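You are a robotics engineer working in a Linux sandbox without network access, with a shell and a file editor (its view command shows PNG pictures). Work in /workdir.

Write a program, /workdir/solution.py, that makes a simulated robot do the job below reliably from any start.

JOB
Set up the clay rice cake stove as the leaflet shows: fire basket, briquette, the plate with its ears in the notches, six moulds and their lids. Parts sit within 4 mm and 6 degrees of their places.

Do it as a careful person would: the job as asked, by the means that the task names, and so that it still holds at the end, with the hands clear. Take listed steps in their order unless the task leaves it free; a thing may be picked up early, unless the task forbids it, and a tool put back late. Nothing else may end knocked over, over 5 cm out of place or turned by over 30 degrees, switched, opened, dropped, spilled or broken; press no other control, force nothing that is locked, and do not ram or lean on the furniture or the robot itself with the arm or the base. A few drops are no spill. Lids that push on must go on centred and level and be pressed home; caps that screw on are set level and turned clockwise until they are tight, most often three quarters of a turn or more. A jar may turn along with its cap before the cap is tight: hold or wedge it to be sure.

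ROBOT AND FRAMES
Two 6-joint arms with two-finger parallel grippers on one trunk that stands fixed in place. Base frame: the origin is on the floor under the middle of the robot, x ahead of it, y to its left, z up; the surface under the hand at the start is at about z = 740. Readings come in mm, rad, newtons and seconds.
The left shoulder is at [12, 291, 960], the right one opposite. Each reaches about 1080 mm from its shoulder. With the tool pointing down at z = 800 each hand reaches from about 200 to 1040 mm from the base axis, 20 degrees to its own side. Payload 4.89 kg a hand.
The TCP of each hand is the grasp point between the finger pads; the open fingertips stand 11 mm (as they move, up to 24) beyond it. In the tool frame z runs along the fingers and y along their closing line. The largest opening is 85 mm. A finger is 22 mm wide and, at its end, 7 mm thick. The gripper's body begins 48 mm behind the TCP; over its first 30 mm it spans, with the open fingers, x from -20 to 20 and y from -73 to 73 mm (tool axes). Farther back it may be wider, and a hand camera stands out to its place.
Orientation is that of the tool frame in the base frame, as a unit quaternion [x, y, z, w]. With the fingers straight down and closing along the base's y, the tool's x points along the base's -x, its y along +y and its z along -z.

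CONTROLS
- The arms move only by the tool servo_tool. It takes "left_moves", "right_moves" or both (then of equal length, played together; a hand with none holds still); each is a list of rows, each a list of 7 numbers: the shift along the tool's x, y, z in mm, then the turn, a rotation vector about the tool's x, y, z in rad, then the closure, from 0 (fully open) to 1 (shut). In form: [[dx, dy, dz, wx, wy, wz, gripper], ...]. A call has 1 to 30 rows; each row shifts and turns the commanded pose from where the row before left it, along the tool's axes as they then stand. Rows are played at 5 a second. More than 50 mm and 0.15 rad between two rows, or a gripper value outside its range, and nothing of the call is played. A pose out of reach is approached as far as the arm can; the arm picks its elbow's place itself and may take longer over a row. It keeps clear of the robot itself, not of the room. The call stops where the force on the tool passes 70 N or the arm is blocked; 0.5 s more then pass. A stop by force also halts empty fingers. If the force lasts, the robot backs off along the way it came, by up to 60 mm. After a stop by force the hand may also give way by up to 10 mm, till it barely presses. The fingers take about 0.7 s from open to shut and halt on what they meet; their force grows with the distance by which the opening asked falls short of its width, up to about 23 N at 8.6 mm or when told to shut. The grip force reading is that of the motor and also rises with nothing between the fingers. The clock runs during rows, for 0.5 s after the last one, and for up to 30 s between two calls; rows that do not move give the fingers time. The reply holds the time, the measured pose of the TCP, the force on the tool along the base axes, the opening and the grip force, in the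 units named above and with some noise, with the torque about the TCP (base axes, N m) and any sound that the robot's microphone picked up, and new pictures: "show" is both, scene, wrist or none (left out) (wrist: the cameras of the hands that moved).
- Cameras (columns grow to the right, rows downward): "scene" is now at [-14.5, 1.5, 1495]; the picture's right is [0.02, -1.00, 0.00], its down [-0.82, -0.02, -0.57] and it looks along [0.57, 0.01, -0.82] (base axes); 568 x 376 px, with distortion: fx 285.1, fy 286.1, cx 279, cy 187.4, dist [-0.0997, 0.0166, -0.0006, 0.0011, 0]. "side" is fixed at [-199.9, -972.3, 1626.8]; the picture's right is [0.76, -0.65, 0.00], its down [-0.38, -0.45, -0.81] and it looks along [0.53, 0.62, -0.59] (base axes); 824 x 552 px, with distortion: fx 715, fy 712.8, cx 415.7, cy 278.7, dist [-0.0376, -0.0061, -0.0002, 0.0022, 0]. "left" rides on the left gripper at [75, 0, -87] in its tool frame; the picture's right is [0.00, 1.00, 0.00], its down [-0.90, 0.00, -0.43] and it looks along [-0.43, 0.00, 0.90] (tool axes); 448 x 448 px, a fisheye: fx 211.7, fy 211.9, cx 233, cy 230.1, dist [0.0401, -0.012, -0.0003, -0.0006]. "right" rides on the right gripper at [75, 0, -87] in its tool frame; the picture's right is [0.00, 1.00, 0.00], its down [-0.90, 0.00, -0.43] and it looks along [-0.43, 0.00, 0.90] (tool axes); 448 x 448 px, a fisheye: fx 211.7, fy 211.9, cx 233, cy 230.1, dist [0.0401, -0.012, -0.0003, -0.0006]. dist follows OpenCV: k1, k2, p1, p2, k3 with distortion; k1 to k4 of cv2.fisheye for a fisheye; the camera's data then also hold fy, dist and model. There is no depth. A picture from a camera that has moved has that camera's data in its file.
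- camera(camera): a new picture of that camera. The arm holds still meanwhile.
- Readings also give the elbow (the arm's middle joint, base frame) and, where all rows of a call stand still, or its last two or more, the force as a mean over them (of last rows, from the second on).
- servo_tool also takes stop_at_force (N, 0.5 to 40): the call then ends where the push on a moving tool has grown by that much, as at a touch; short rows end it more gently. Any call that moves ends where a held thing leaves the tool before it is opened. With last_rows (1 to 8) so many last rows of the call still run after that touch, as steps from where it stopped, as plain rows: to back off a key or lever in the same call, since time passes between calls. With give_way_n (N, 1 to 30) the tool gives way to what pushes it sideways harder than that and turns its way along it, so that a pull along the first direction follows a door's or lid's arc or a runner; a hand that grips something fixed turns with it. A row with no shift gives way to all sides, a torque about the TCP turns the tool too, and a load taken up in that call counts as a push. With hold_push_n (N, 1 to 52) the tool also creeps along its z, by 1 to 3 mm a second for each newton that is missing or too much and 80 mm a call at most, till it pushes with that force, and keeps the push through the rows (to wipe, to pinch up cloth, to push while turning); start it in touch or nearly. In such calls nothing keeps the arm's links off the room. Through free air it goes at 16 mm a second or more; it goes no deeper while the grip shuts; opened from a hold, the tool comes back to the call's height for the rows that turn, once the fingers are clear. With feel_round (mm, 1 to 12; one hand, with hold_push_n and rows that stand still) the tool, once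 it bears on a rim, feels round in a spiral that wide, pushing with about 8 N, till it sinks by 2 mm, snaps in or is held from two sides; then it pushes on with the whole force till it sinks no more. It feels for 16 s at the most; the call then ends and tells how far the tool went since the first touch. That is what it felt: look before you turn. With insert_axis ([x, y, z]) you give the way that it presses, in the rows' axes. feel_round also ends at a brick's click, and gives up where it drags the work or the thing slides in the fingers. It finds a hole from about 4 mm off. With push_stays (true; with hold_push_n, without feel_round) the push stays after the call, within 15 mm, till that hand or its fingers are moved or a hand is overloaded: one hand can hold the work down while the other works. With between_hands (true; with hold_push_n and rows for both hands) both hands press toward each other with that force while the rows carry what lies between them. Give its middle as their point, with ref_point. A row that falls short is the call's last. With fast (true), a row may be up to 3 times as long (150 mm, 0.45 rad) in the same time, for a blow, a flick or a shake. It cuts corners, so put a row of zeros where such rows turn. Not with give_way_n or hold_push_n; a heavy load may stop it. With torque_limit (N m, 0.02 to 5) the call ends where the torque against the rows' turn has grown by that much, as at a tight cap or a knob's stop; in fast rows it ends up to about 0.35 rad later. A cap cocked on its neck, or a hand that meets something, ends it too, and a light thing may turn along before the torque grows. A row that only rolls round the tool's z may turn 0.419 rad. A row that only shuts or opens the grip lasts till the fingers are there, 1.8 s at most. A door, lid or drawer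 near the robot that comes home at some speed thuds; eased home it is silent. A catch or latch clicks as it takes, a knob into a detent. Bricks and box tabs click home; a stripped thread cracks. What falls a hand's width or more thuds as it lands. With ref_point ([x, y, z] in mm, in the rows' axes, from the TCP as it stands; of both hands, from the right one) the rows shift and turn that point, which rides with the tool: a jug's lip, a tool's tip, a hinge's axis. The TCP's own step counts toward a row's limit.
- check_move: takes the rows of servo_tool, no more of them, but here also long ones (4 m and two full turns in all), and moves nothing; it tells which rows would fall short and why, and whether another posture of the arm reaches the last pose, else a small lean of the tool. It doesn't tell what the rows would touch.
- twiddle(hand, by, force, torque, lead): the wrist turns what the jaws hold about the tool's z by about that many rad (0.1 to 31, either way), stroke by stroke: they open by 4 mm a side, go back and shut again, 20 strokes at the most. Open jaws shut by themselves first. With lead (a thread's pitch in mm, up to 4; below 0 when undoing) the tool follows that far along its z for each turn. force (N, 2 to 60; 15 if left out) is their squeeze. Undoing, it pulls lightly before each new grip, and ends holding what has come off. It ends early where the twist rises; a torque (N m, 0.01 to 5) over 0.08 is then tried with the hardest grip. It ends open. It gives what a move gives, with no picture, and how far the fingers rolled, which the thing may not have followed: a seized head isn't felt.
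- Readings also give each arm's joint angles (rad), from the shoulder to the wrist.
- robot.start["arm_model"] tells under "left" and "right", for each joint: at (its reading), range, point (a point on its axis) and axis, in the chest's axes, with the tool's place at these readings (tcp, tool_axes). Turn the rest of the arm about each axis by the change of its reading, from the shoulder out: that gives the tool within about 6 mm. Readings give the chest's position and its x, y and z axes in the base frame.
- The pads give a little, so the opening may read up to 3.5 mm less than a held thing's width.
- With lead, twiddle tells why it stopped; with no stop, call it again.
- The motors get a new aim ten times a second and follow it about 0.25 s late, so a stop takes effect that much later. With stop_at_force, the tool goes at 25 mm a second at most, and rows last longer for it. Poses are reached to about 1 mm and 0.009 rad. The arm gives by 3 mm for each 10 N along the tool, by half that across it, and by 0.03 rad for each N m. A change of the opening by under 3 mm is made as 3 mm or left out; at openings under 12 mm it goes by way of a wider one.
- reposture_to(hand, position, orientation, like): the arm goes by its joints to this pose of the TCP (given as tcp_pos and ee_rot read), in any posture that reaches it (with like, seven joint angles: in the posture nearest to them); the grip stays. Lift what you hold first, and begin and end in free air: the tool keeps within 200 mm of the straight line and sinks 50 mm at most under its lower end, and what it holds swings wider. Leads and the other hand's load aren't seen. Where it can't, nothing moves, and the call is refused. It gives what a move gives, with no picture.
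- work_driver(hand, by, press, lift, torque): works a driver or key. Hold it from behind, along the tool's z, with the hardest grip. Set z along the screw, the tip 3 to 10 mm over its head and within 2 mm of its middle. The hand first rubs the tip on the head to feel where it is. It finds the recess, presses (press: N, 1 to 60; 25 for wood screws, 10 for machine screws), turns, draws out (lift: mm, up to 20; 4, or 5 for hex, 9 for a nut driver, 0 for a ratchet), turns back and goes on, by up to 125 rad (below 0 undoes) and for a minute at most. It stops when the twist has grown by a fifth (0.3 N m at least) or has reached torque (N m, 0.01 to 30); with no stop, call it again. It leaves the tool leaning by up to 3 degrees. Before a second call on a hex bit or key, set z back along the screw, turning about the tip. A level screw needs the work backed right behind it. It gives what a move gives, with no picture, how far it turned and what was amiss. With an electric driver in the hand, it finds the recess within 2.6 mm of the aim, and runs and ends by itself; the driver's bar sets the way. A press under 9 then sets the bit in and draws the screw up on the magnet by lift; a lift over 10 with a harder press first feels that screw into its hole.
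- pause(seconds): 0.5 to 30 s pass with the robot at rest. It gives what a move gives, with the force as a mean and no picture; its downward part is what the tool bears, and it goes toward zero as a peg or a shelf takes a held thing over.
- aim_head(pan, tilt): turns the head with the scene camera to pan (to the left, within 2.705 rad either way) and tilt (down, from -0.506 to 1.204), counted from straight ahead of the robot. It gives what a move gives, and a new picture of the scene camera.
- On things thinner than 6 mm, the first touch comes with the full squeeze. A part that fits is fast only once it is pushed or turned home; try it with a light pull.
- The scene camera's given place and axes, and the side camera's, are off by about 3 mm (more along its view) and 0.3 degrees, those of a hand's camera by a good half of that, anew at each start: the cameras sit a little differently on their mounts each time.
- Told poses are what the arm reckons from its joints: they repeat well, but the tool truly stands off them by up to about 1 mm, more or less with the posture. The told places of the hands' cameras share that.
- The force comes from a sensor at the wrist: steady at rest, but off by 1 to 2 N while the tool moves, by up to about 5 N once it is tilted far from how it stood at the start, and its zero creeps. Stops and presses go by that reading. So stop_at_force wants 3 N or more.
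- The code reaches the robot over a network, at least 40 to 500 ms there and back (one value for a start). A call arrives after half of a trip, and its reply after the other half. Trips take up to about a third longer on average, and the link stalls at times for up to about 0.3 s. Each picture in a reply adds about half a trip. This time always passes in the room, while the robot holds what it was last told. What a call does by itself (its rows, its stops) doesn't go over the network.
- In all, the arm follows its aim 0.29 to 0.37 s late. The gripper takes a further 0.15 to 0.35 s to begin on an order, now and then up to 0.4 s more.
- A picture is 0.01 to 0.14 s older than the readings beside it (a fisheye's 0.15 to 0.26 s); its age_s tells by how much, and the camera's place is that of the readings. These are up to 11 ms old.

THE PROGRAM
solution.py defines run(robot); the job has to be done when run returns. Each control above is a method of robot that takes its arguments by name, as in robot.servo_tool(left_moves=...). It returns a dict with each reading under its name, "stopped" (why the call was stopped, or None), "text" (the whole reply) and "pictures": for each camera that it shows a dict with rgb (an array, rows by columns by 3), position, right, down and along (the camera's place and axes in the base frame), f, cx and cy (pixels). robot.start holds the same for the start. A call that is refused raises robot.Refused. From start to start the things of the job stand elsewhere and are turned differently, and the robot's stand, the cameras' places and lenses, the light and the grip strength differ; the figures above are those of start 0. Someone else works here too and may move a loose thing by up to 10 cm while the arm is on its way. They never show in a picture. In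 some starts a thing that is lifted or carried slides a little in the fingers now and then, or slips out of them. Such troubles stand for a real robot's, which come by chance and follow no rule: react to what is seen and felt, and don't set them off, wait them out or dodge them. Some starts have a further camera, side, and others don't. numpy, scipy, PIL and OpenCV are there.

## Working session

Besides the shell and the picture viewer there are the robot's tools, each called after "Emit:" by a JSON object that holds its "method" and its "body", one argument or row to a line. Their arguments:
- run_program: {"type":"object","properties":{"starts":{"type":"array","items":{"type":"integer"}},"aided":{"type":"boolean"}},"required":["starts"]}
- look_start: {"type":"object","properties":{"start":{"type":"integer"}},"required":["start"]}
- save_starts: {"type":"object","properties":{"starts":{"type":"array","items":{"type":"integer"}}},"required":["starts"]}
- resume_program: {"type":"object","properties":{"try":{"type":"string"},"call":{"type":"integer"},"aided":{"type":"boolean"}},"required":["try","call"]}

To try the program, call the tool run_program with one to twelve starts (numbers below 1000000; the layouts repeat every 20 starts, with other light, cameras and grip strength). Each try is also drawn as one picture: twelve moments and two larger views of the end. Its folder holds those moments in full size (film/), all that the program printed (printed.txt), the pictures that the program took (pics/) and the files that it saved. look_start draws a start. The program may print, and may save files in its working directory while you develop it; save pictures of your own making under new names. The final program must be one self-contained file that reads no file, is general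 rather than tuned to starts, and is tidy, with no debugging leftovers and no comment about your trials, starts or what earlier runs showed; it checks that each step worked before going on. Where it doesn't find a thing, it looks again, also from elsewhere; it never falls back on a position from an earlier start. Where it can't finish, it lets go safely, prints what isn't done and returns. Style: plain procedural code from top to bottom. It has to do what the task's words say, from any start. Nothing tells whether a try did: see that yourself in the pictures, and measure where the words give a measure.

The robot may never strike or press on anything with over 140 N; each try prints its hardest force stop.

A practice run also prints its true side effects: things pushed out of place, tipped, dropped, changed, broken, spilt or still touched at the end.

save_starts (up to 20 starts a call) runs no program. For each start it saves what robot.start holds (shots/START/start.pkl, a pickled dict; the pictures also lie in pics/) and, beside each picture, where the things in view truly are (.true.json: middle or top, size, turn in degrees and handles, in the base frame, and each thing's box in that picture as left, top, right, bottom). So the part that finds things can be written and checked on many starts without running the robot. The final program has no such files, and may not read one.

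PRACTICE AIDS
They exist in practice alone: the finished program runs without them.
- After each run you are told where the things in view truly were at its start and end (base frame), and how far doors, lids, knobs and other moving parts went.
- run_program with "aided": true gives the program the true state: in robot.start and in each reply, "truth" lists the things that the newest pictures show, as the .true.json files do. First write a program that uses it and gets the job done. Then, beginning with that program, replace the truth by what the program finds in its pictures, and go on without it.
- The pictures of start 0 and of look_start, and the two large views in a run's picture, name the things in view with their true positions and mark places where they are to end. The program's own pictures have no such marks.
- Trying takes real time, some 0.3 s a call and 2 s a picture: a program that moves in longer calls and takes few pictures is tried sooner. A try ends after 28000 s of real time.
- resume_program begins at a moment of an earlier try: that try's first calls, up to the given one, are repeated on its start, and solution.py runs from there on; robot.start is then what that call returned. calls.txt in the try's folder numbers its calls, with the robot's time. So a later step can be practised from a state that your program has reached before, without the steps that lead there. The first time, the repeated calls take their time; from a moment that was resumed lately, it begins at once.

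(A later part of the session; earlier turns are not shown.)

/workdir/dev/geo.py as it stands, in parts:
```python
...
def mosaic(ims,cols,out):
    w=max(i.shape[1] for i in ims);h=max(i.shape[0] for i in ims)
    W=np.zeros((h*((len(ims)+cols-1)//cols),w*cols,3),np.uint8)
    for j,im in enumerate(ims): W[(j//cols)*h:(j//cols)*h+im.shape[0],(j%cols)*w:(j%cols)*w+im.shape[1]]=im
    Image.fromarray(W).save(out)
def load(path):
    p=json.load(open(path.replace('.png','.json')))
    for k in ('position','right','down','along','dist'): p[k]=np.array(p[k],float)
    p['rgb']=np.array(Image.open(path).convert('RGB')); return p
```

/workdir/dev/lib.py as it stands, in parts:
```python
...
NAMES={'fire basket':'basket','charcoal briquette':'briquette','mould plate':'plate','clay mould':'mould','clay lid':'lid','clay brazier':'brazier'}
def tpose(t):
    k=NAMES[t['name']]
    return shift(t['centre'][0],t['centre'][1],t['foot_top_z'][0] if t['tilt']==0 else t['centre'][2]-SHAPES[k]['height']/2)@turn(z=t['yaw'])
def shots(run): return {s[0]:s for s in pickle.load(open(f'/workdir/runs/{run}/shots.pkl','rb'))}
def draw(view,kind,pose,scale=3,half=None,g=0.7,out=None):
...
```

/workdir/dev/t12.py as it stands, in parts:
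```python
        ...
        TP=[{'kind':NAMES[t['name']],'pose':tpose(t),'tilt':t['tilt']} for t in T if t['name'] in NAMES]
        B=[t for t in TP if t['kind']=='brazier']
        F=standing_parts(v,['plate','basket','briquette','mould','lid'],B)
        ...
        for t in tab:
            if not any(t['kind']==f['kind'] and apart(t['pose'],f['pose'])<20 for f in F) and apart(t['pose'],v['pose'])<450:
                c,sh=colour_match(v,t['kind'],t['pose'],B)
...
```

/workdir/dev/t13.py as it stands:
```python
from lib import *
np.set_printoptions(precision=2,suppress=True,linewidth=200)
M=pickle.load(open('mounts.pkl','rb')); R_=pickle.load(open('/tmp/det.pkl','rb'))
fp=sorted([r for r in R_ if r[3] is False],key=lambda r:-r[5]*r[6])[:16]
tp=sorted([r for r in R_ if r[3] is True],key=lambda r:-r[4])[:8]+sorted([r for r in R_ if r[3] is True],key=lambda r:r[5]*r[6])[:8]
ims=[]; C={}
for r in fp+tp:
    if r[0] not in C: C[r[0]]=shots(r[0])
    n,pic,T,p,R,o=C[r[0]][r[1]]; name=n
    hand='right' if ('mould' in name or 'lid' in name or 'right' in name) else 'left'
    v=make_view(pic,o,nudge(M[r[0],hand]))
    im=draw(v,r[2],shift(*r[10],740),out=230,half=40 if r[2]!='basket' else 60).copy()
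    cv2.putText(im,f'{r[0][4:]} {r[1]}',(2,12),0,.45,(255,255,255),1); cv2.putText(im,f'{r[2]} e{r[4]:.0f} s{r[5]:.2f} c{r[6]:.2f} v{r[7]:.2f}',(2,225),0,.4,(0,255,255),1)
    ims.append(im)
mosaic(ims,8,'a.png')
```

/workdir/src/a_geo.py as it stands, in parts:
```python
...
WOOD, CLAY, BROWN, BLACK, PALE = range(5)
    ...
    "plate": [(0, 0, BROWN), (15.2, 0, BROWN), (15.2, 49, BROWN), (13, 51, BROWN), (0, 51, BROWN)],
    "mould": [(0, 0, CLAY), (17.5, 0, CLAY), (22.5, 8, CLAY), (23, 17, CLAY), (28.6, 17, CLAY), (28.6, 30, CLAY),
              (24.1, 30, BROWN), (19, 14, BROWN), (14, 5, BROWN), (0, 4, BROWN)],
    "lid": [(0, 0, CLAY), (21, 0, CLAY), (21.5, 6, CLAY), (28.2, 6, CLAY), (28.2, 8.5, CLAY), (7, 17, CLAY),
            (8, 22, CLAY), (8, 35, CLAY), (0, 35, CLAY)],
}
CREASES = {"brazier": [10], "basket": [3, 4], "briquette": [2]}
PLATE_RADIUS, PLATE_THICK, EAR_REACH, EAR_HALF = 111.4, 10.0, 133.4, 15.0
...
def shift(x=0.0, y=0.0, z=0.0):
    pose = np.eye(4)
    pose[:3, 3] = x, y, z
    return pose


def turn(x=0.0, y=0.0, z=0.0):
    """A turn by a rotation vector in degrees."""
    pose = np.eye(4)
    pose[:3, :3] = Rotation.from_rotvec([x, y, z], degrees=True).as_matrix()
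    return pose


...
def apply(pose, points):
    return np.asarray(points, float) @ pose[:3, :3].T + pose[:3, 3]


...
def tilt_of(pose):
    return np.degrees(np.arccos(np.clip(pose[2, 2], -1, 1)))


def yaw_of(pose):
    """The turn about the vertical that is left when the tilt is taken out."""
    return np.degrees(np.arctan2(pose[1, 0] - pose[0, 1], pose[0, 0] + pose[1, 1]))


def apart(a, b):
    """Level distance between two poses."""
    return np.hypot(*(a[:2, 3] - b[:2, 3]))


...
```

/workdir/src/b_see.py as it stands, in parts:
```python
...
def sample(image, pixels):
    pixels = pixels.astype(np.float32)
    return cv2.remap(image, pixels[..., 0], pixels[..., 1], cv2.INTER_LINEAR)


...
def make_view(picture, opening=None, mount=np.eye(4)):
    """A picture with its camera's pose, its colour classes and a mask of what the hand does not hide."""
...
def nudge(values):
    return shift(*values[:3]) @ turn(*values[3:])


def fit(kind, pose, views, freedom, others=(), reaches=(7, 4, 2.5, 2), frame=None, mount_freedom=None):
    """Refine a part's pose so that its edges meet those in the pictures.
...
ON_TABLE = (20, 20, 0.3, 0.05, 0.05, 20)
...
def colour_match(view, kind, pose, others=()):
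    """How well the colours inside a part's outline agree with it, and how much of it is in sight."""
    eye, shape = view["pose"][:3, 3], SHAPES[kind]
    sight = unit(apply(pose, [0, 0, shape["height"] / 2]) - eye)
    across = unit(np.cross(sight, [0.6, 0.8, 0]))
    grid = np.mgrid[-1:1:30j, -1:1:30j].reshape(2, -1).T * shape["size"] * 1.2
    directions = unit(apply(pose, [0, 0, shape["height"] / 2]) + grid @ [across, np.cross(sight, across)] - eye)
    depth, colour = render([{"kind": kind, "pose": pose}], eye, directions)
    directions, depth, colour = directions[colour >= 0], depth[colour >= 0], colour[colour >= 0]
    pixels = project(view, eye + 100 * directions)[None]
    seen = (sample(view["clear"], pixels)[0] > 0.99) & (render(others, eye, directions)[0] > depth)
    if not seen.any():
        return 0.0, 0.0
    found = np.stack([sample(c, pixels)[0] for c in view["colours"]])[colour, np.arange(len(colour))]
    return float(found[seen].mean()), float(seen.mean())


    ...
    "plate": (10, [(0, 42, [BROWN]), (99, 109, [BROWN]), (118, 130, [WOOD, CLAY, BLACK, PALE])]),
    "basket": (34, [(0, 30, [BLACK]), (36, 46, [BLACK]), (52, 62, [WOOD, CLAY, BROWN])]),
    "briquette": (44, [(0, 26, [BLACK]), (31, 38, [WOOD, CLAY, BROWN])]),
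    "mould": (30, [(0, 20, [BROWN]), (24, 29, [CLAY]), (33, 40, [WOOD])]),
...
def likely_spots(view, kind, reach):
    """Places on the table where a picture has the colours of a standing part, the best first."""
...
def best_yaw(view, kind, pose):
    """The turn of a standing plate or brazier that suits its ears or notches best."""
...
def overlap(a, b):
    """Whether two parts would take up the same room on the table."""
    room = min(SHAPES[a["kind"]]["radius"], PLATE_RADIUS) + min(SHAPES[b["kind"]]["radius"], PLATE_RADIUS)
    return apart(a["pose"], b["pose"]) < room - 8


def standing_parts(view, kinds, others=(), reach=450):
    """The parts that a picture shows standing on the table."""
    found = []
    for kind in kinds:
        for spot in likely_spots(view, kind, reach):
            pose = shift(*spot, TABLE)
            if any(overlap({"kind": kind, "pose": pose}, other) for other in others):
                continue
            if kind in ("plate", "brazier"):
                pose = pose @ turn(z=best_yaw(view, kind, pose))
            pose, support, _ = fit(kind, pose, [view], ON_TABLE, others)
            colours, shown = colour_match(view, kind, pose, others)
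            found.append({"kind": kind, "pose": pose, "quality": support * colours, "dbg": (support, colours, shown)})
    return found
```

View /workdir/dev/a.png

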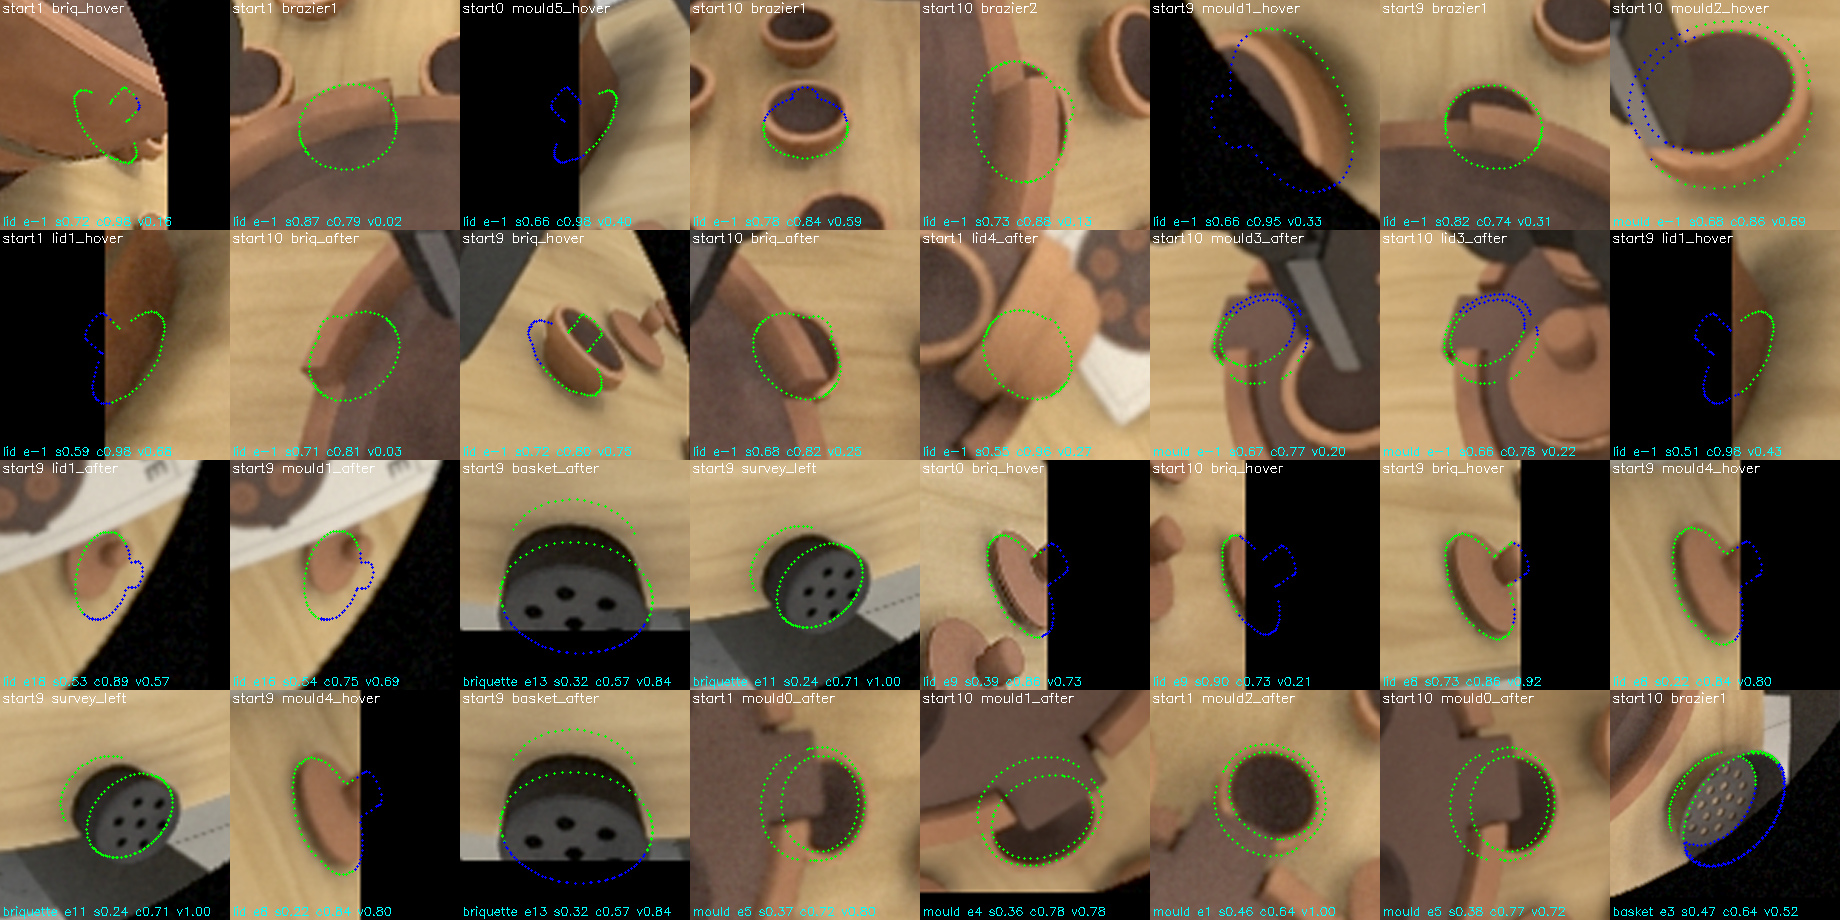

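```bash
cd /workdir && python3 - <<'EOF'
s=open('src/b_see.py').read()
s=s.replace('''    "basket": (34, [(0, 30, [BLACK]), (36, 46, [BLACK]), (52, 62, [WOOD, CLAY, BROWN])]),
    "briquette": (44, [(0, 26, [BLACK]), (31, 38, [WOOD, CLAY, BROWN])]),''','''    "basket": (22, [(0, 30, [BLACK]), (34, 45, [BLACK]), (52, 62, [WOOD, CLAY, BROWN])]),
    "briquette": (23, [(0, 18, [BLACK]), (18, 28, [BLACK]), (36, 46, [WOOD, CLAY, BROWN])]),''')
a=s.index('def standing_parts')
s=s[:a]+'''def standing_parts(view, kinds, others=()):
    """The parts that a picture plainly shows standing on the table."""
    found = []
    for kind in kinds:
        for spot in likely_spots(view, kind, min(1.5 * (view["pose"][2, 3] - TABLE), 800)):
            pose = shift(*spot, TABLE)
            if any(overlap({"kind": kind, "pose": pose}, other) for other in others):
                continue
            if kind in ("plate", "brazier"):
                pose = pose @ turn(z=best_yaw(view, kind, pose))
            pose, support, _ = fit(kind, pose, [view], ON_TABLE, others, (9, 6, 4, 2.5, 2))
            colours, shown = colour_match(view, kind, pose, others)
            if shown > (0.6 if kind in ("plate", "brazier") else 0.8):
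                found.append({"kind": kind, "pose": pose, "quality": support * colours, "dbg": (support, colours, shown)})
    kept = []
    for part in sorted(found, key=lambda part: -part["quality"]):
        if not any(overlap(part, other) for other in kept):
            kept.append(part)
    return kept
'''
open('src/b_see.py','w').write(s)
s=open('dev/t12.py').read()
s=s.replace("B=[t for t in TP if t['kind']=='brazier']","B=[t for t in TP if t['kind']=='brazier' or t['pose'][2,3]>745]").replace("apart(t['pose'],v['pose'])<450","apart(t['pose'],v['pose'])<1.45*(v['pose'][2,3]-740)").replace("sh>.7","sh>.85")
open('dev/t12.py','w').write(s)
EOF
cd dev; python3 t12.py; python3 t13.py
```

```text
0.5110491363095565
plate True 18 err [0.74 1.46 1.64] sup [0.91 0.91 0.93 0.94 0.94] col [0.75 0.76 0.82 0.89 0.9 ] q [0.7  0.71 0.76 0.83 0.83] slant [0.22 0.92 1.41]
plate False 7 err [-1. -1. -1.] sup [0.17 0.19 0.24 0.28 0.28] col [0.38 0.38 0.43 0.55 0.58] q [0.07 0.07 0.1  0.15 0.16] slant [1.13 1.24 1.51]
basket True 7 err [0.49 0.59 0.61] sup [0.53 0.54 0.68 0.84 0.84] col [0.77 0.77 0.82 0.87 0.87] q [0.46 0.46 0.55 0.71 0.73] slant [0.35 0.6  0.62]
basket False 8 err [-1. -1. -1.] sup [0.14 0.16 0.28 0.35 0.35] col [0.5  0.59 0.87 0.93 0.93] q [0.07 0.1  0.24 0.32 0.33] slant [0.48 0.87 1.52]
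briquette True 12 err [1.02 1.86 2.02] sup [0.86 0.86 0.92 0.96 0.97] col [0.66 0.69 0.84 0.91 0.92] q [0.57 0.61 0.76 0.83 0.84] slant [0.26 0.5  1.54]
briquette False 43 err [-1. -1. -1.] sup [0.03 0.17 0.24 0.38 0.44] col [0.6  0.64 0.83 0.96 0.96] q [0.03 0.13 0.2  0.33 0.41] slant [0.11 0.62 1.45]
briquette None 3 err [0. 0. 0.] sup [0. 0. 0. 0. 0.] col [0.59 0.6  0.72 0.76 0.76] q [0. 0. 0. 0. 0.] slant [0.96 1.25 1.37]
mould True 133 err [0.85 1.81 2.35] sup [0.53 0.59 0.75 0.86 0.91] col [0.54 0.63 0.73 0.9  0.92] q [0.32 0.39 0.58 0.73 0.76] slant [0.04 0.8  1.51]
mould False 1 err [-1. -1. -1.] sup [0.35 0.35 0.35 0.35 0.35] col [0.5 0.5 0.5 0.5 0.5] q [0.18 0.18 0.18 0.18 0.18] slant [1.16 1.16 1.16]
mould None 3 err [0. 0. 0.] sup [0. 0. 0. 0. 0.] col [0.61 0.61 0.62 0.69 0.7 ] q [0. 0. 0. 0. 0.] slant [0.52 0.57 1.37]
lid True 279 err [0.92 4.51 7.17] sup [0.5  0.64 0.83 0.97 0.99] col [0.85 0.91 0.96 0.98 0.98] q [0.5  0.61 0.79 0.92 0.95] slant [0.15 0.73 1.53]
lid False 7 err [-1. -1. -1.] sup [0.36 0.37 0.54 0.7  0.71] col [0.44 0.45 0.56 0.82 0.84] q [0.16 0.18 0.33 0.49 0.5 ] slant [0.59 1.07 1.49]
lid None 2 err [0. 0. 0.] sup [0. 0. 0. 0. 0.] col [0.66 0.66 0.66 0.66 0.66] q [0. 0. 0. 0. 0.] slant [1.15 1.15 1.15]
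```

View /workdir/dev/a.png

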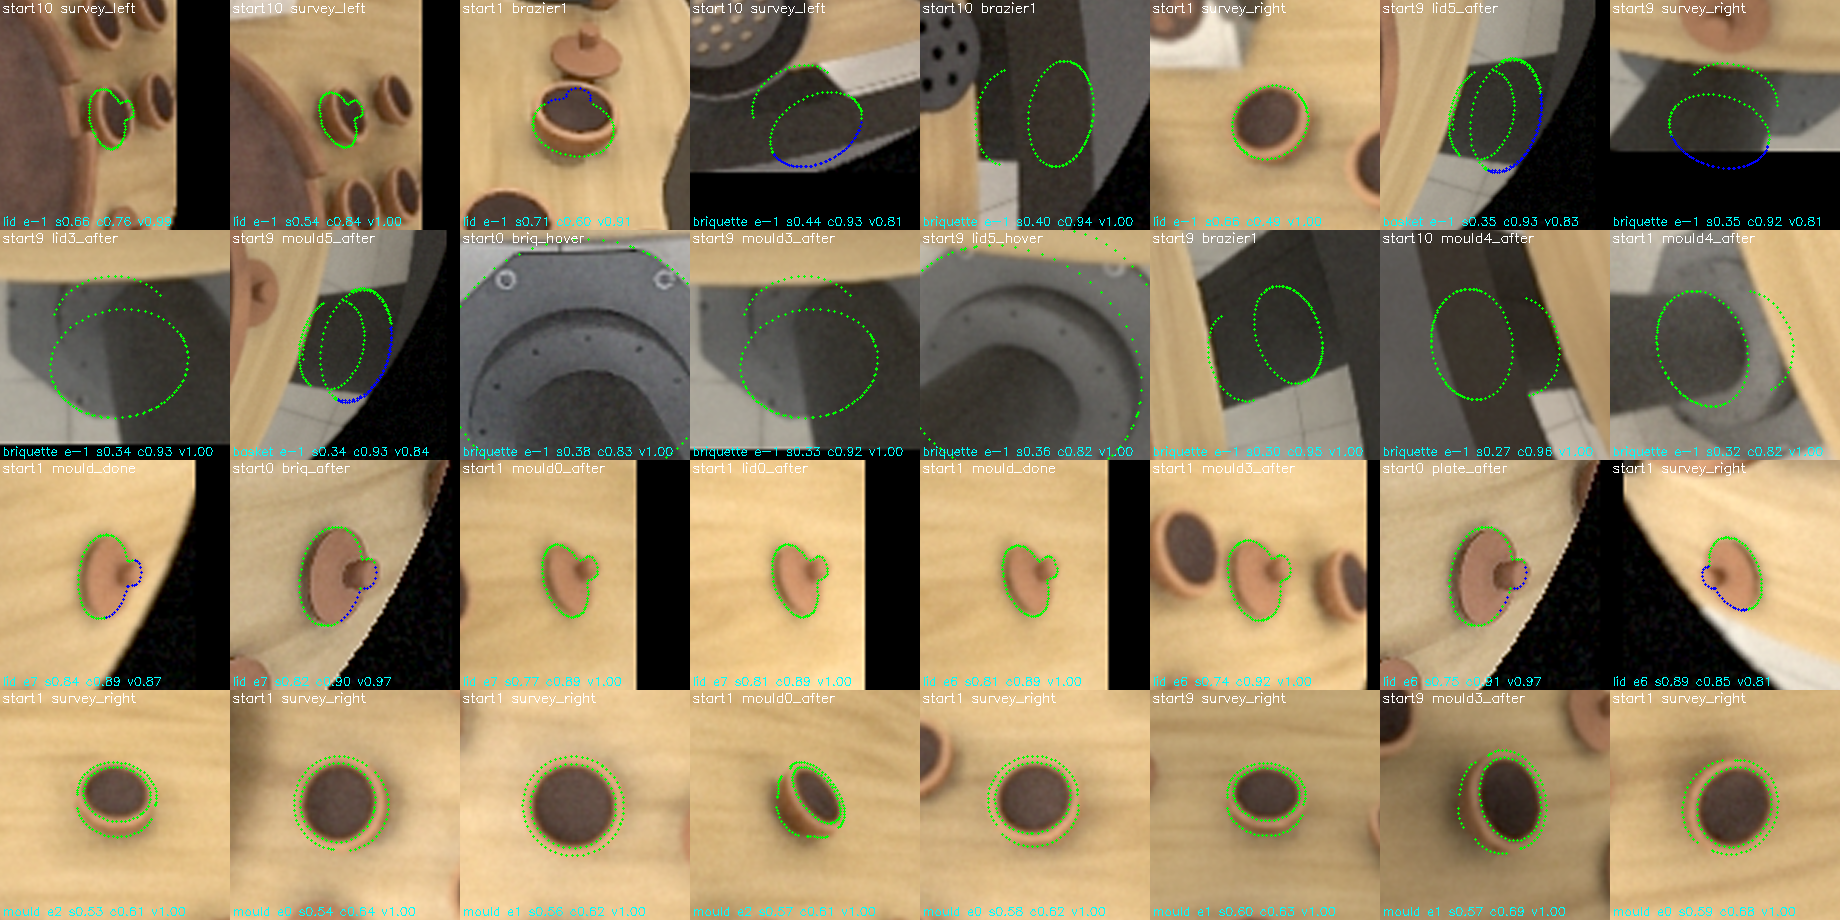

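```bash
cd /workdir/dev && cat > t14.py <<'EOF'
from lib import *
from geo import side
M=pickle.load(open('mounts.pkl','rb')); c=[]
for run in ['005_start0','006_start1','006_start9','006_start10']:
    S=shots(run)
    for name,(n,pic,T,p,R,o) in S.items():
        if p is None or not any(k in name for k in ('hover','lift','_at')): continue
        hand='right' if ('mould' in name or 'lid' in name or 'right' in name) else 'left'
        v=None
        for t in T:
            if t['name'] not in('clay lid','clay mould') or t['foot_top_z'][0]>741: continue
            P=tpose(t); d=P[:3,3]-pic['position']; sl=np.hypot(*d[:2])/-d[2]
            if np.linalg.norm(d)<300 and sl>1.0:
                v=v or make_view(pic,o,nudge(M[run,hand]))
                cm,sh=colour_match(v,NAMES[t['name']],P)
                if sh>.97 and cm>.6: c.append((np.linalg.norm(d)/sl,NAMES[t['name']],draw(v,NAMES[t['name']],P,out=450)))
c.sort(key=lambda a:a[0])
mosaic([a[2] for a in c if a[1]=='lid'][:8]+[a[2] for a in c if a[1]=='mould'][:4],4,'a.png')
EOF
python3 t14.py
```

```text
(no output)
```

View /workdir/dev/a.png

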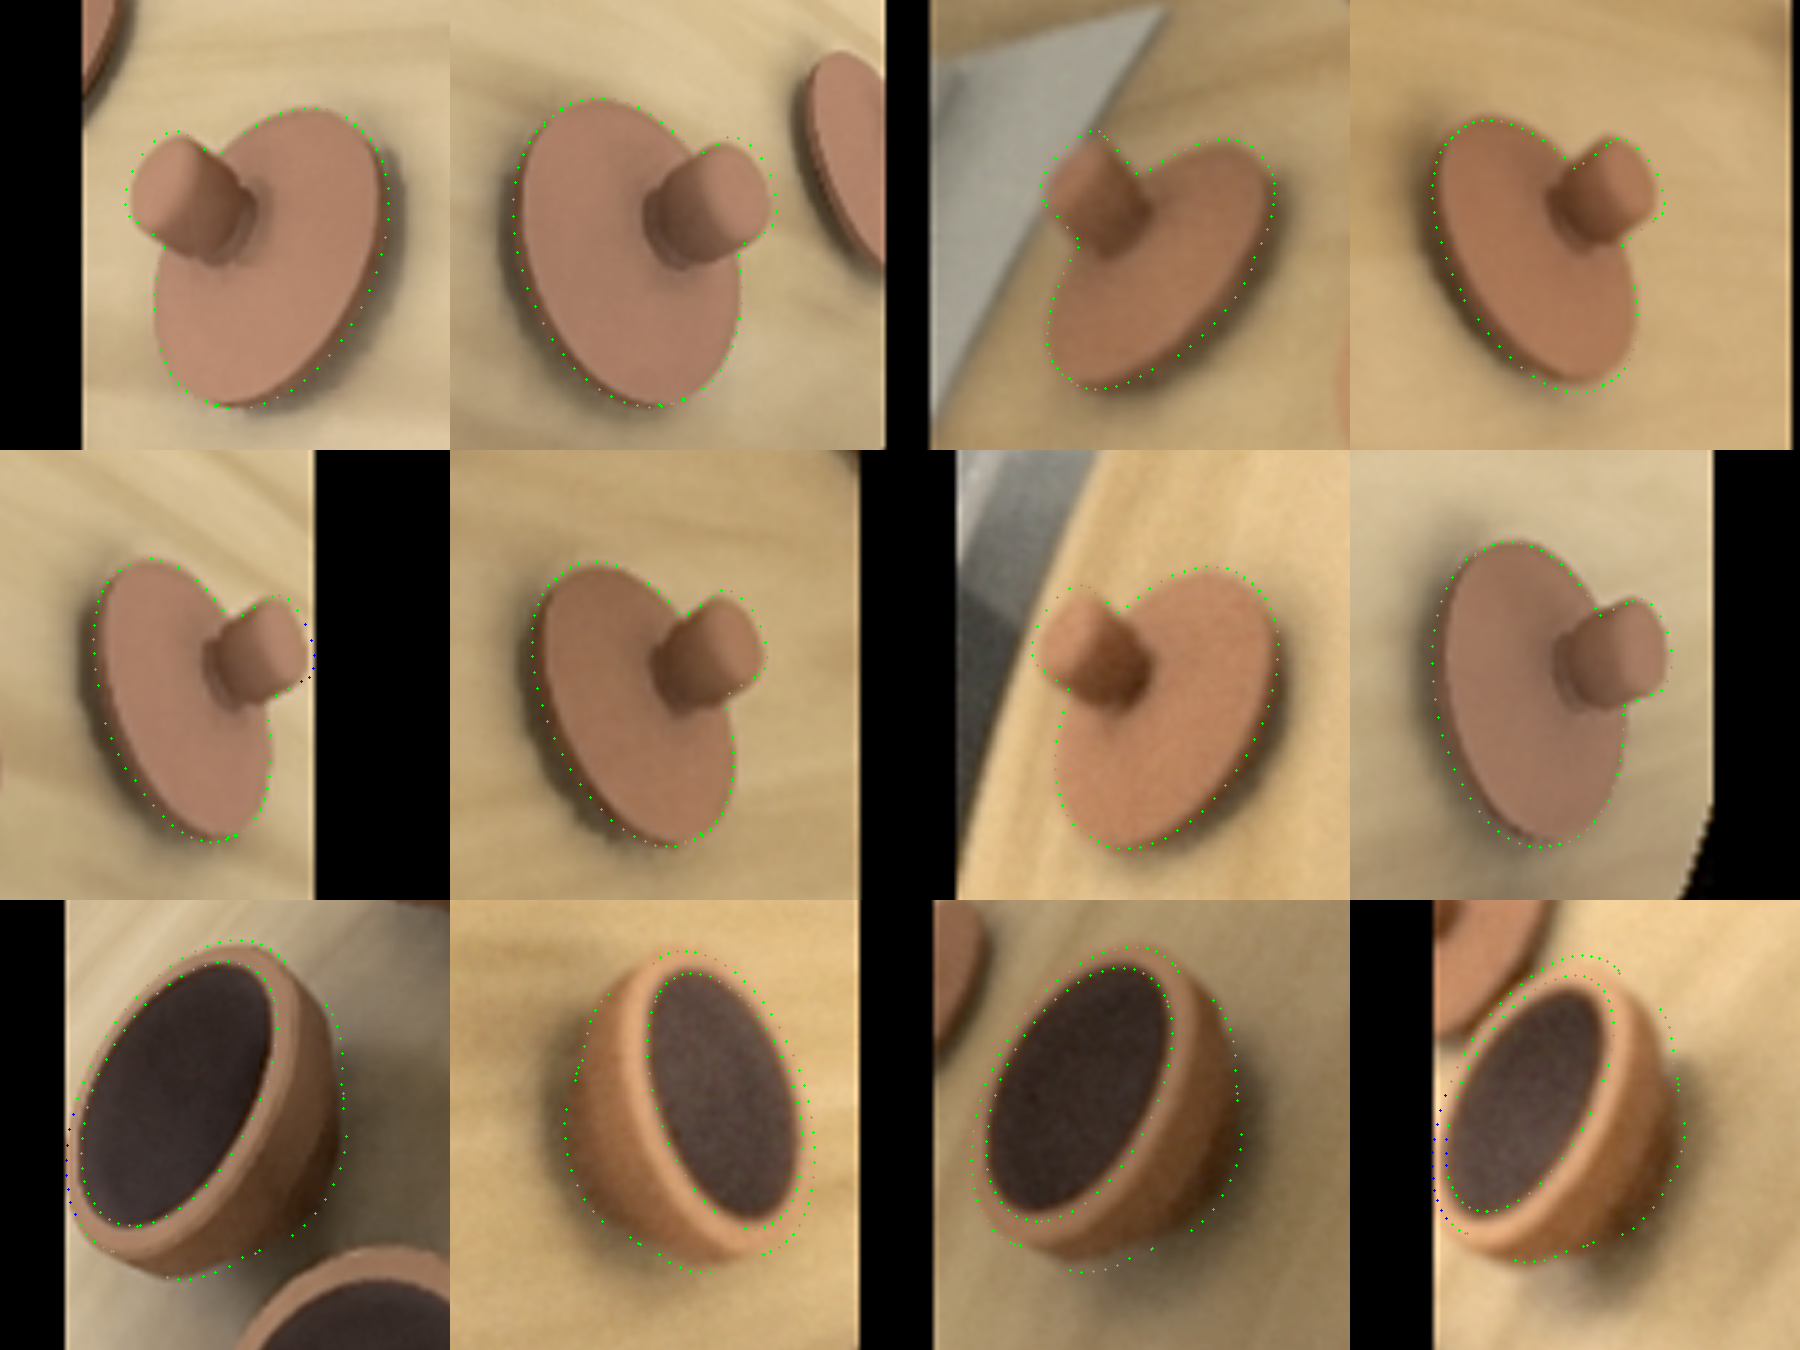

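```bash
cd /workdir && python3 - <<'EOF'
s=open('src/a_geo.py').read()
s=s.replace('(21.5, 6, CLAY), (28.2, 6, CLAY), (28.2, 8.5, CLAY), (7, 17, CLAY),\n            (8, 22, CLAY), (8, 35, CLAY), (0, 35, CLAY)]','(21.5, 6, CLAY), (28.2, 7.5, CLAY), (7, 16, CLAY), (8, 20, CLAY),\n            (8, 33, CLAY), (6, 35, CLAY), (0, 35, CLAY)]')
s=s.replace('(28.6, 17, CLAY), (28.6, 30, CLAY),','(27.8, 17, CLAY), (28.8, 29, CLAY),')
s=s.replace('"briquette": [2]}','"briquette": [2], "lid": [3]}')
open('src/a_geo.py','w').write(s)
s=open('src/b_see.py').read()
s=s.replace('found = np.stack([sample(c, pixels)[0] for c in view["colours"]])[colour, np.arange(len(colour))]','found = np.stack([sample(cv2.dilate(c, None), pixels)[0] for c in view["colours"]])[colour, np.arange(len(colour))]')
s=s.replace('"quality": support * colours,','"quality": support * colours ** 2,').replace('min(1.5 * (view','min(1.35 * (view')
open('src/b_see.py','w').write(s)
EOF
cd dev; python3 cal2.py | tail -17; python3 t12.py
```

```text
0.47040377200489314
plate True 17 err [0.7  1.41 1.43] sup [0.91 0.91 0.93 0.94 0.94] col [0.85 0.88 0.91 0.95 0.96] q [0.8  0.82 0.85 0.88 0.89] slant [0.22 0.87 1.3 ]
plate False 5 err [-1. -1. -1.] sup [0.18 0.19 0.27 0.29 0.3 ] col [0.44 0.46 0.55 0.58 0.58] q [0.08 0.09 0.15 0.17 0.17] slant [1.17 1.24 1.32]
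basket True 7 err [0.53 0.87 0.95] sup [0.58 0.58 0.68 0.84 0.84] col [0.89 0.89 0.91 0.94 0.94] q [0.52 0.53 0.62 0.78 0.79] slant [0.35 0.61 0.62]
basket False 11 err [-1. -1. -1.] sup [0.18 0.19 0.28 0.43 0.51] col [0.58 0.69 0.89 0.96 0.96] q [0.11 0.14 0.25 0.38 0.44] slant [0.48 0.73 1.39]
briquette True 12 err [1.29 1.85 2.03] sup [0.86 0.86 0.92 0.96 0.97] col [0.72 0.77 0.89 0.97 0.98] q [0.62 0.66 0.84 0.91 0.93] slant [0.26 0.5  0.96]
briquette False 39 err [-1. -1. -1.] sup [0.06 0.17 0.26 0.4  0.44] col [0.65 0.7  0.87 0.98 0.99] q [0.05 0.13 0.2  0.39 0.43] slant [0.11 0.62 0.97]
briquette None 2 err [0. 0. 0.] sup [0. 0. 0. 0. 0.] col [0.87 0.87 0.87 0.88 0.88] q [0. 0. 0. 0. 0.] slant [1.25 1.31 1.37]
mould True 125 err [0.85 2.1  5.55] sup [0.5  0.59 0.75 0.84 0.91] col [0.78 0.82 0.9  0.97 0.98] q [0.4  0.48 0.68 0.79 0.87] slant [0.04 0.7  1.38]
mould False 1 err [-1. -1. -1.] sup [0.37 0.37 0.37 0.37 0.37] col [0.64 0.64 0.64 0.64 0.64] q [0.24 0.24 0.24 0.24 0.24] slant [1.17 1.17 1.17]
mould None 8 err [0. 0. 0.] sup [0. 0. 0. 0. 0.] col [0.8  0.8  0.88 0.91 0.92] q [0. 0. 0. 0. 0.] slant [1.39 1.4  1.42]
lid True 265 err [1.28 3.3  8.78] sup [0.44 0.59 0.85 0.95 0.98] col [0.97 0.99 0.99 1.   1.  ] q [0.44 0.58 0.85 0.94 0.98] slant [0.15 0.72 1.37]
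lid False 5 err [-1. -1. -1.] sup [0.2  0.22 0.38 0.64 0.68] col [0.53 0.53 0.65 0.75 0.75] q [0.14 0.15 0.24 0.46 0.51] slant [0.65 1.06 1.19]
lid None 10 err [0. 0. 0.] sup [0. 0. 0. 0. 0.] col [0.73 0.73 1.   1.   1.  ] q [0. 0. 0. 0. 0.] slant [1.15 1.37 1.41]Traceback (most recent call last):
    m, n = a.shape[-2:]
    ^^^^
ValueError: not enough values to unpack (expected 2, got 0)

During handling of the above exception, another exception occurred:

Traceback (most recent call last):
  File "/workdir/dev/cal2.py", line 35, in <module>
    pts,nr,found,sure=match_edges(mv,P,k,e,reach)
                      ~~~~~~~~~~~^^^^^^^^^^^^^^^^
  File "/workdir/src/b_see.py", line 91, in match_edges
    points, across, near, far = outline(kind, apply(invert(pose), eye))
                                                    ~~~~~~^^^^^^
  File "/workdir/src/a_geo.py", line 54, in invert
    return np.linalg.inv(pose)
           ~~~~~~~~~~~~~^^^^^^
numpy.linalg.LinAlgError: 0-dimensional array given. Array must be at least two-dimensional
```

```bash
cd /workdir/dev && sed -i 's/match_edges(mv,P,k,e,reach)/match_edges(mv,k,P,(),reach)/' cal2.py && python3 cal2.py | tail -17; cat > t15.py <<'EOF'
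from lib import *
np.set_printoptions(precision=2,suppress=True,linewidth=200)
M=pickle.load(open('mounts.pkl','rb')); D={}; ims=[]
KN={'basket':'basket','briq':'briquette','plate':'plate','mould':'mould','lid':'lid'}
rng=np.random.default_rng(0)
for run in ['005_start0','006_start1','006_start9','006_start10']:
    S=shots(run)
    for name,(n,pic,T,p,R,o) in S.items():
        st=name.split('_')[-1]
        if st not in ('hover','lift','over','after'): continue
        k=KN[name.split('_')[0].rstrip('012345')]
        hand='right' if k in('mould','lid') else 'left'
        v=make_view(pic,o,nudge(M[run,hand]))
        TP=[{'kind':NAMES[t['name']],'pose':tpose(t),'tilt':t['tilt']} for t in T if t['name'] in NAMES]
        c=[t for t in TP if t['kind']==k]
        if not c: continue
        t=min(c,key=lambda t:np.linalg.norm(t['pose'][:3,3]-p)); oth=[u for u in TP if u is not t]
        if apart(t['pose'],shift(*p))>70: continue
        P=t['pose']
        if st=='hover': F,s,_=fit(k,P@shift(*rng.normal(0,2,2),0),[v],ON_TABLE,oth)
        else: F,s,_=fit(k,P@nudge(rng.normal(0,1,6)*[1.5,1.5,2.5,1.5,1.5,1]),[v],(3,3,4,4,4,4),oth)
        h=SHAPES[k]['height']/2
        e=apply(F,[0,0,h])-apply(P,[0,0,h]); cm,sh=colour_match(v,k,F,oth)
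        D.setdefault((k,st),[]).append([*e,tilt_of(F)-t['tilt'],(yaw_of(F)-yaw_of(P)+90)%180-90 if k=='plate' else 0,s,cm,sh])
        if np.linalg.norm(e)>3 or abs(tilt_of(F)-t['tilt'])>4:
            im=draw(v,k,F,out=380).copy(); cv2.putText(im,f'{run[4:]} {name} {e.round(1)} t{tilt_of(F):.0f}/{t["tilt"]} s{s:.2f}',(2,12),0,.42,(0,255,255),1); ims.append(im)
for k in D:
    a=np.array(D[k]); print(k,len(a),'mean',a[:,:5].mean(0),'sd',a[:,:5].std(0),'max',np.abs(a[:,:5]).max(0),'min s,c,sh',a[:,5:].min(0))
print(len(ims)); mosaic(ims[:20],5,'a.png')
EOF
python3 t15.py
```

```text
5 {'brazier': (0.2, 0.85), 'basket': (0.14, 0.74), 'briquette': (0.27, 0.86), 'plate': (0.24, 0.84), 'mould': (0.28, 0.74), 'lid': (0.29, 0.78)}
brazier (0.0,0.0) (92.0?,0.0) (96.0?,30.0) (125.6,116.0) (124.2,118.0) (114.0?,118.0) (113.5,103.0) (102.0?,103.0) (46.0?,47.0) (45.0?,44.0) (29.7,44.0) (29.6?,10.0) (0.0,10.0)
basket (0.0,-0.0) (41.8,0.0) (47.7,34.0) (47.7,34.0) (40.9,4.2) (-0.0,4.0)
briquette (-0.0,0.0) (28.1,0.0) (28.5,44.0) (0.0,44.0)
plate (0.0,0.0) (15.2?,0.0) (15.2,49.0) (13.0?,51.0) (0.0,51.0)
mould (0.0,0.0) (17.6,-0.0) (22.5,8.0) (23.0?,17.0) (28.5,17.6) (28.7,29.3) (24.1,30.0) (18.1?,14.0) (14.0?,5.0) (0.0,4.0)
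lid (-0.0,0.0) (19.8,0.0) (21.5?,6.0) (28.0,8.6) (7.0?,16.0) (8.2?,20.0) (8.4,32.9) (6.5,35.0) (0.0,35.0)
{'PLATE_RADIUS': np.float64(111.49), 'PLATE_THICK': np.float64(10.0), 'EAR_REACH': np.float64(133.37), 'EAR_HALF': np.float64(14.94), 'HOLE_RADIUS': np.float64(25.29), 'HOLE_RING': np.float64(72.23), 'NOTCH_HALF': np.float64(17.63)}
005_start0 left [-0.13  3.15  0.63 -0.01  0.11  0.13]
005_start0 right [ 0.62  1.97  1.16 -0.04  0.2   0.01]
006_start1 left [ 0.48 -1.99 -4.91 -0.01  0.14 -0.27]
006_start1 right [-0.02 -1.73  0.36  0.1   0.18  0.04]
006_start10 left [-0.47  1.84 -1.98 -0.03  0.21 -0.12]
006_start10 right [ 1.85  0.75 -4.17 -0.06  0.23  0.09]
006_start9 left [-0.34  0.94 -2.23 -0.21 -0.05  0.05]
006_start9 right [ 0.32 -0.16  1.02 -0.26  0.02  0.03]
[0.33 0.37 0.16] [1.42 1.26 0.4 ]
('basket', 'hover') 4 mean [-0.16 -0.31  0.09  0.    0.  ] sd [0.31 0.4  0.03 0.   0.  ] max [0.48 0.81 0.11 0.01 0.  ] min s,c,sh [0.56 0.89 0.83]
('basket', 'lift') 4 mean [-1.43  0.63  2.04  0.82  0.  ] sd [0.43 0.96 0.91 0.27 0.  ] max [1.85 2.13 3.59 1.14 0.  ] min s,c,sh [0.71 0.8  0.65]
('basket', 'over') 4 mean [-0.32 -1.25 -1.28  0.49  0.  ] sd [0.31 0.57 0.76 0.53 0.  ] max [0.6  1.92 2.18 1.07 0.  ] min s,c,sh [0.72 0.85 0.66]
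('basket', 'after') 4 mean [-1.29  0.74  0.92  1.11  0.  ] sd [0.42 0.31 0.92 0.52 0.  ] max [1.86 1.02 2.02 1.68 0.  ] min s,c,sh [0.8  0.99 0.97]
('briquette', 'hover') 3 mean [-0.78 -0.02  0.04  0.    0.  ] sd [0.09 0.42 0.04 0.   0.  ] max [0.89 0.61 0.08 0.   0.  ] min s,c,sh [0.91 0.96 1.  ]
('briquette', 'lift') 4 mean [-0.1  -0.18  0.5   1.83  0.  ] sd [0.27 0.19 2.17 0.6  0.  ] max [0.45 0.47 3.53 2.81 0.  ] min s,c,sh [0.71 0.98 0.8 ]
('briquette', 'over') 4 mean [ 0.04  0.28 -1.46  0.87  0.  ] sd [0.54 0.25 0.68 0.26 0.  ] max [0.78 0.52 2.41 1.22 0.  ] min s,c,sh [0.78 1.   0.85]
('briquette', 'after') 4 mean [-1.16  0.34  0.14  0.89  0.  ] sd [0.43 0.27 0.51 0.17 0.  ] max [1.86 0.65 0.98 1.09 0.  ] min s,c,sh [0.86 1.   1.  ]
('plate', 'hover') 4 mean [-0.17 -0.3   0.44  0.01  0.05] sd [0.36 0.42 0.04 0.   0.29] max [0.52 0.68 0.51 0.01 0.53] min s,c,sh [0.91 0.89 0.89]
('plate', 'lift') 4 mean [0.16 0.04 0.15 0.49 0.11] sd [0.71 0.39 0.17 0.17 0.28] max [0.99 0.6  0.42 0.69 0.59] min s,c,sh [0.88 0.88 0.82]
('plate', 'over') 4 mean [-0.27 -0.02  1.23  0.39 -0.13] sd [0.45 0.3  0.58 0.06 0.1 ] max [0.66 0.43 2.17 0.46 0.24] min s,c,sh [0.86 0.96 0.82]
('plate', 'after') 4 mean [-0.02  0.21  0.22  0.15 -0.14] sd [0.12 0.15 0.17 0.03 0.13] max [0.19 0.38 0.35 0.2  0.27] min s,c,sh [0.83 0.95 0.86]
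('mould', 'hover') 23 mean [ 0.09 -0.2   0.03  0.    0.  ] sd [0.47 0.55 0.06 0.   0.  ] max [0.92 1.42 0.12 0.   0.  ] min s,c,sh [0.66 0.85 1.  ]
('mould', 'lift') 24 mean [-0.68 -0.31  0.8   1.04  0.  ] sd [0.67 0.68 0.85 1.63 0.  ] max [2.07 2.06 2.57 7.78 0.  ] min s,c,sh [0.44 0.81 0.9 ]
('mould', 'over') 24 mean [-0.87 -0.12  0.88 -0.91  0.  ] sd [ 1.    0.93  2.23 10.92  0.  ] max [ 4.36  2.5   4.5  52.97  0.  ] min s,c,sh [0.27 0.69 0.89]
('mould', 'after') 23 mean [-0.01 -0.35  0.21 -2.89  0.  ] sd [ 0.66  0.87  1.51 17.28  0.  ] max [ 1.2   3.24  6.4  83.92  0.  ] min s,c,sh [0.32 0.55 0.99]
('lid', 'hover') 24 mean [ 0.6  -0.09 -0.02  0.    0.  ] sd [0.51 0.38 0.06 0.   0.  ] max [2.23 1.41 0.14 0.   0.  ] min s,c,sh [0.6  0.98 1.  ]
('lid', 'lift') 24 mean [-0.06 -0.03 -1.    1.78  0.  ] sd [0.6  0.39 0.97 0.92 0.  ] max [1.27 0.83 3.56 3.15 0.  ] min s,c,sh [0.71 0.97 0.57]
('lid', 'over') 22 mean [ 0.   -0.21 -0.3   1.    0.  ] sd [1.17 0.84 1.05 4.85 0.  ] max [ 3.39  2.7   3.39 20.91  0.  ] min s,c,sh [0.59 0.97 0.57]
('lid', 'after') 22 mean [-1.95 -0.73  4.38  3.1   0.  ] sd [1.96 2.44 1.83 4.02 0.  ] max [ 5.44  5.36  7.88 12.61  0.  ] min s,c,sh [0.59 0.98 0.92]
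36
```

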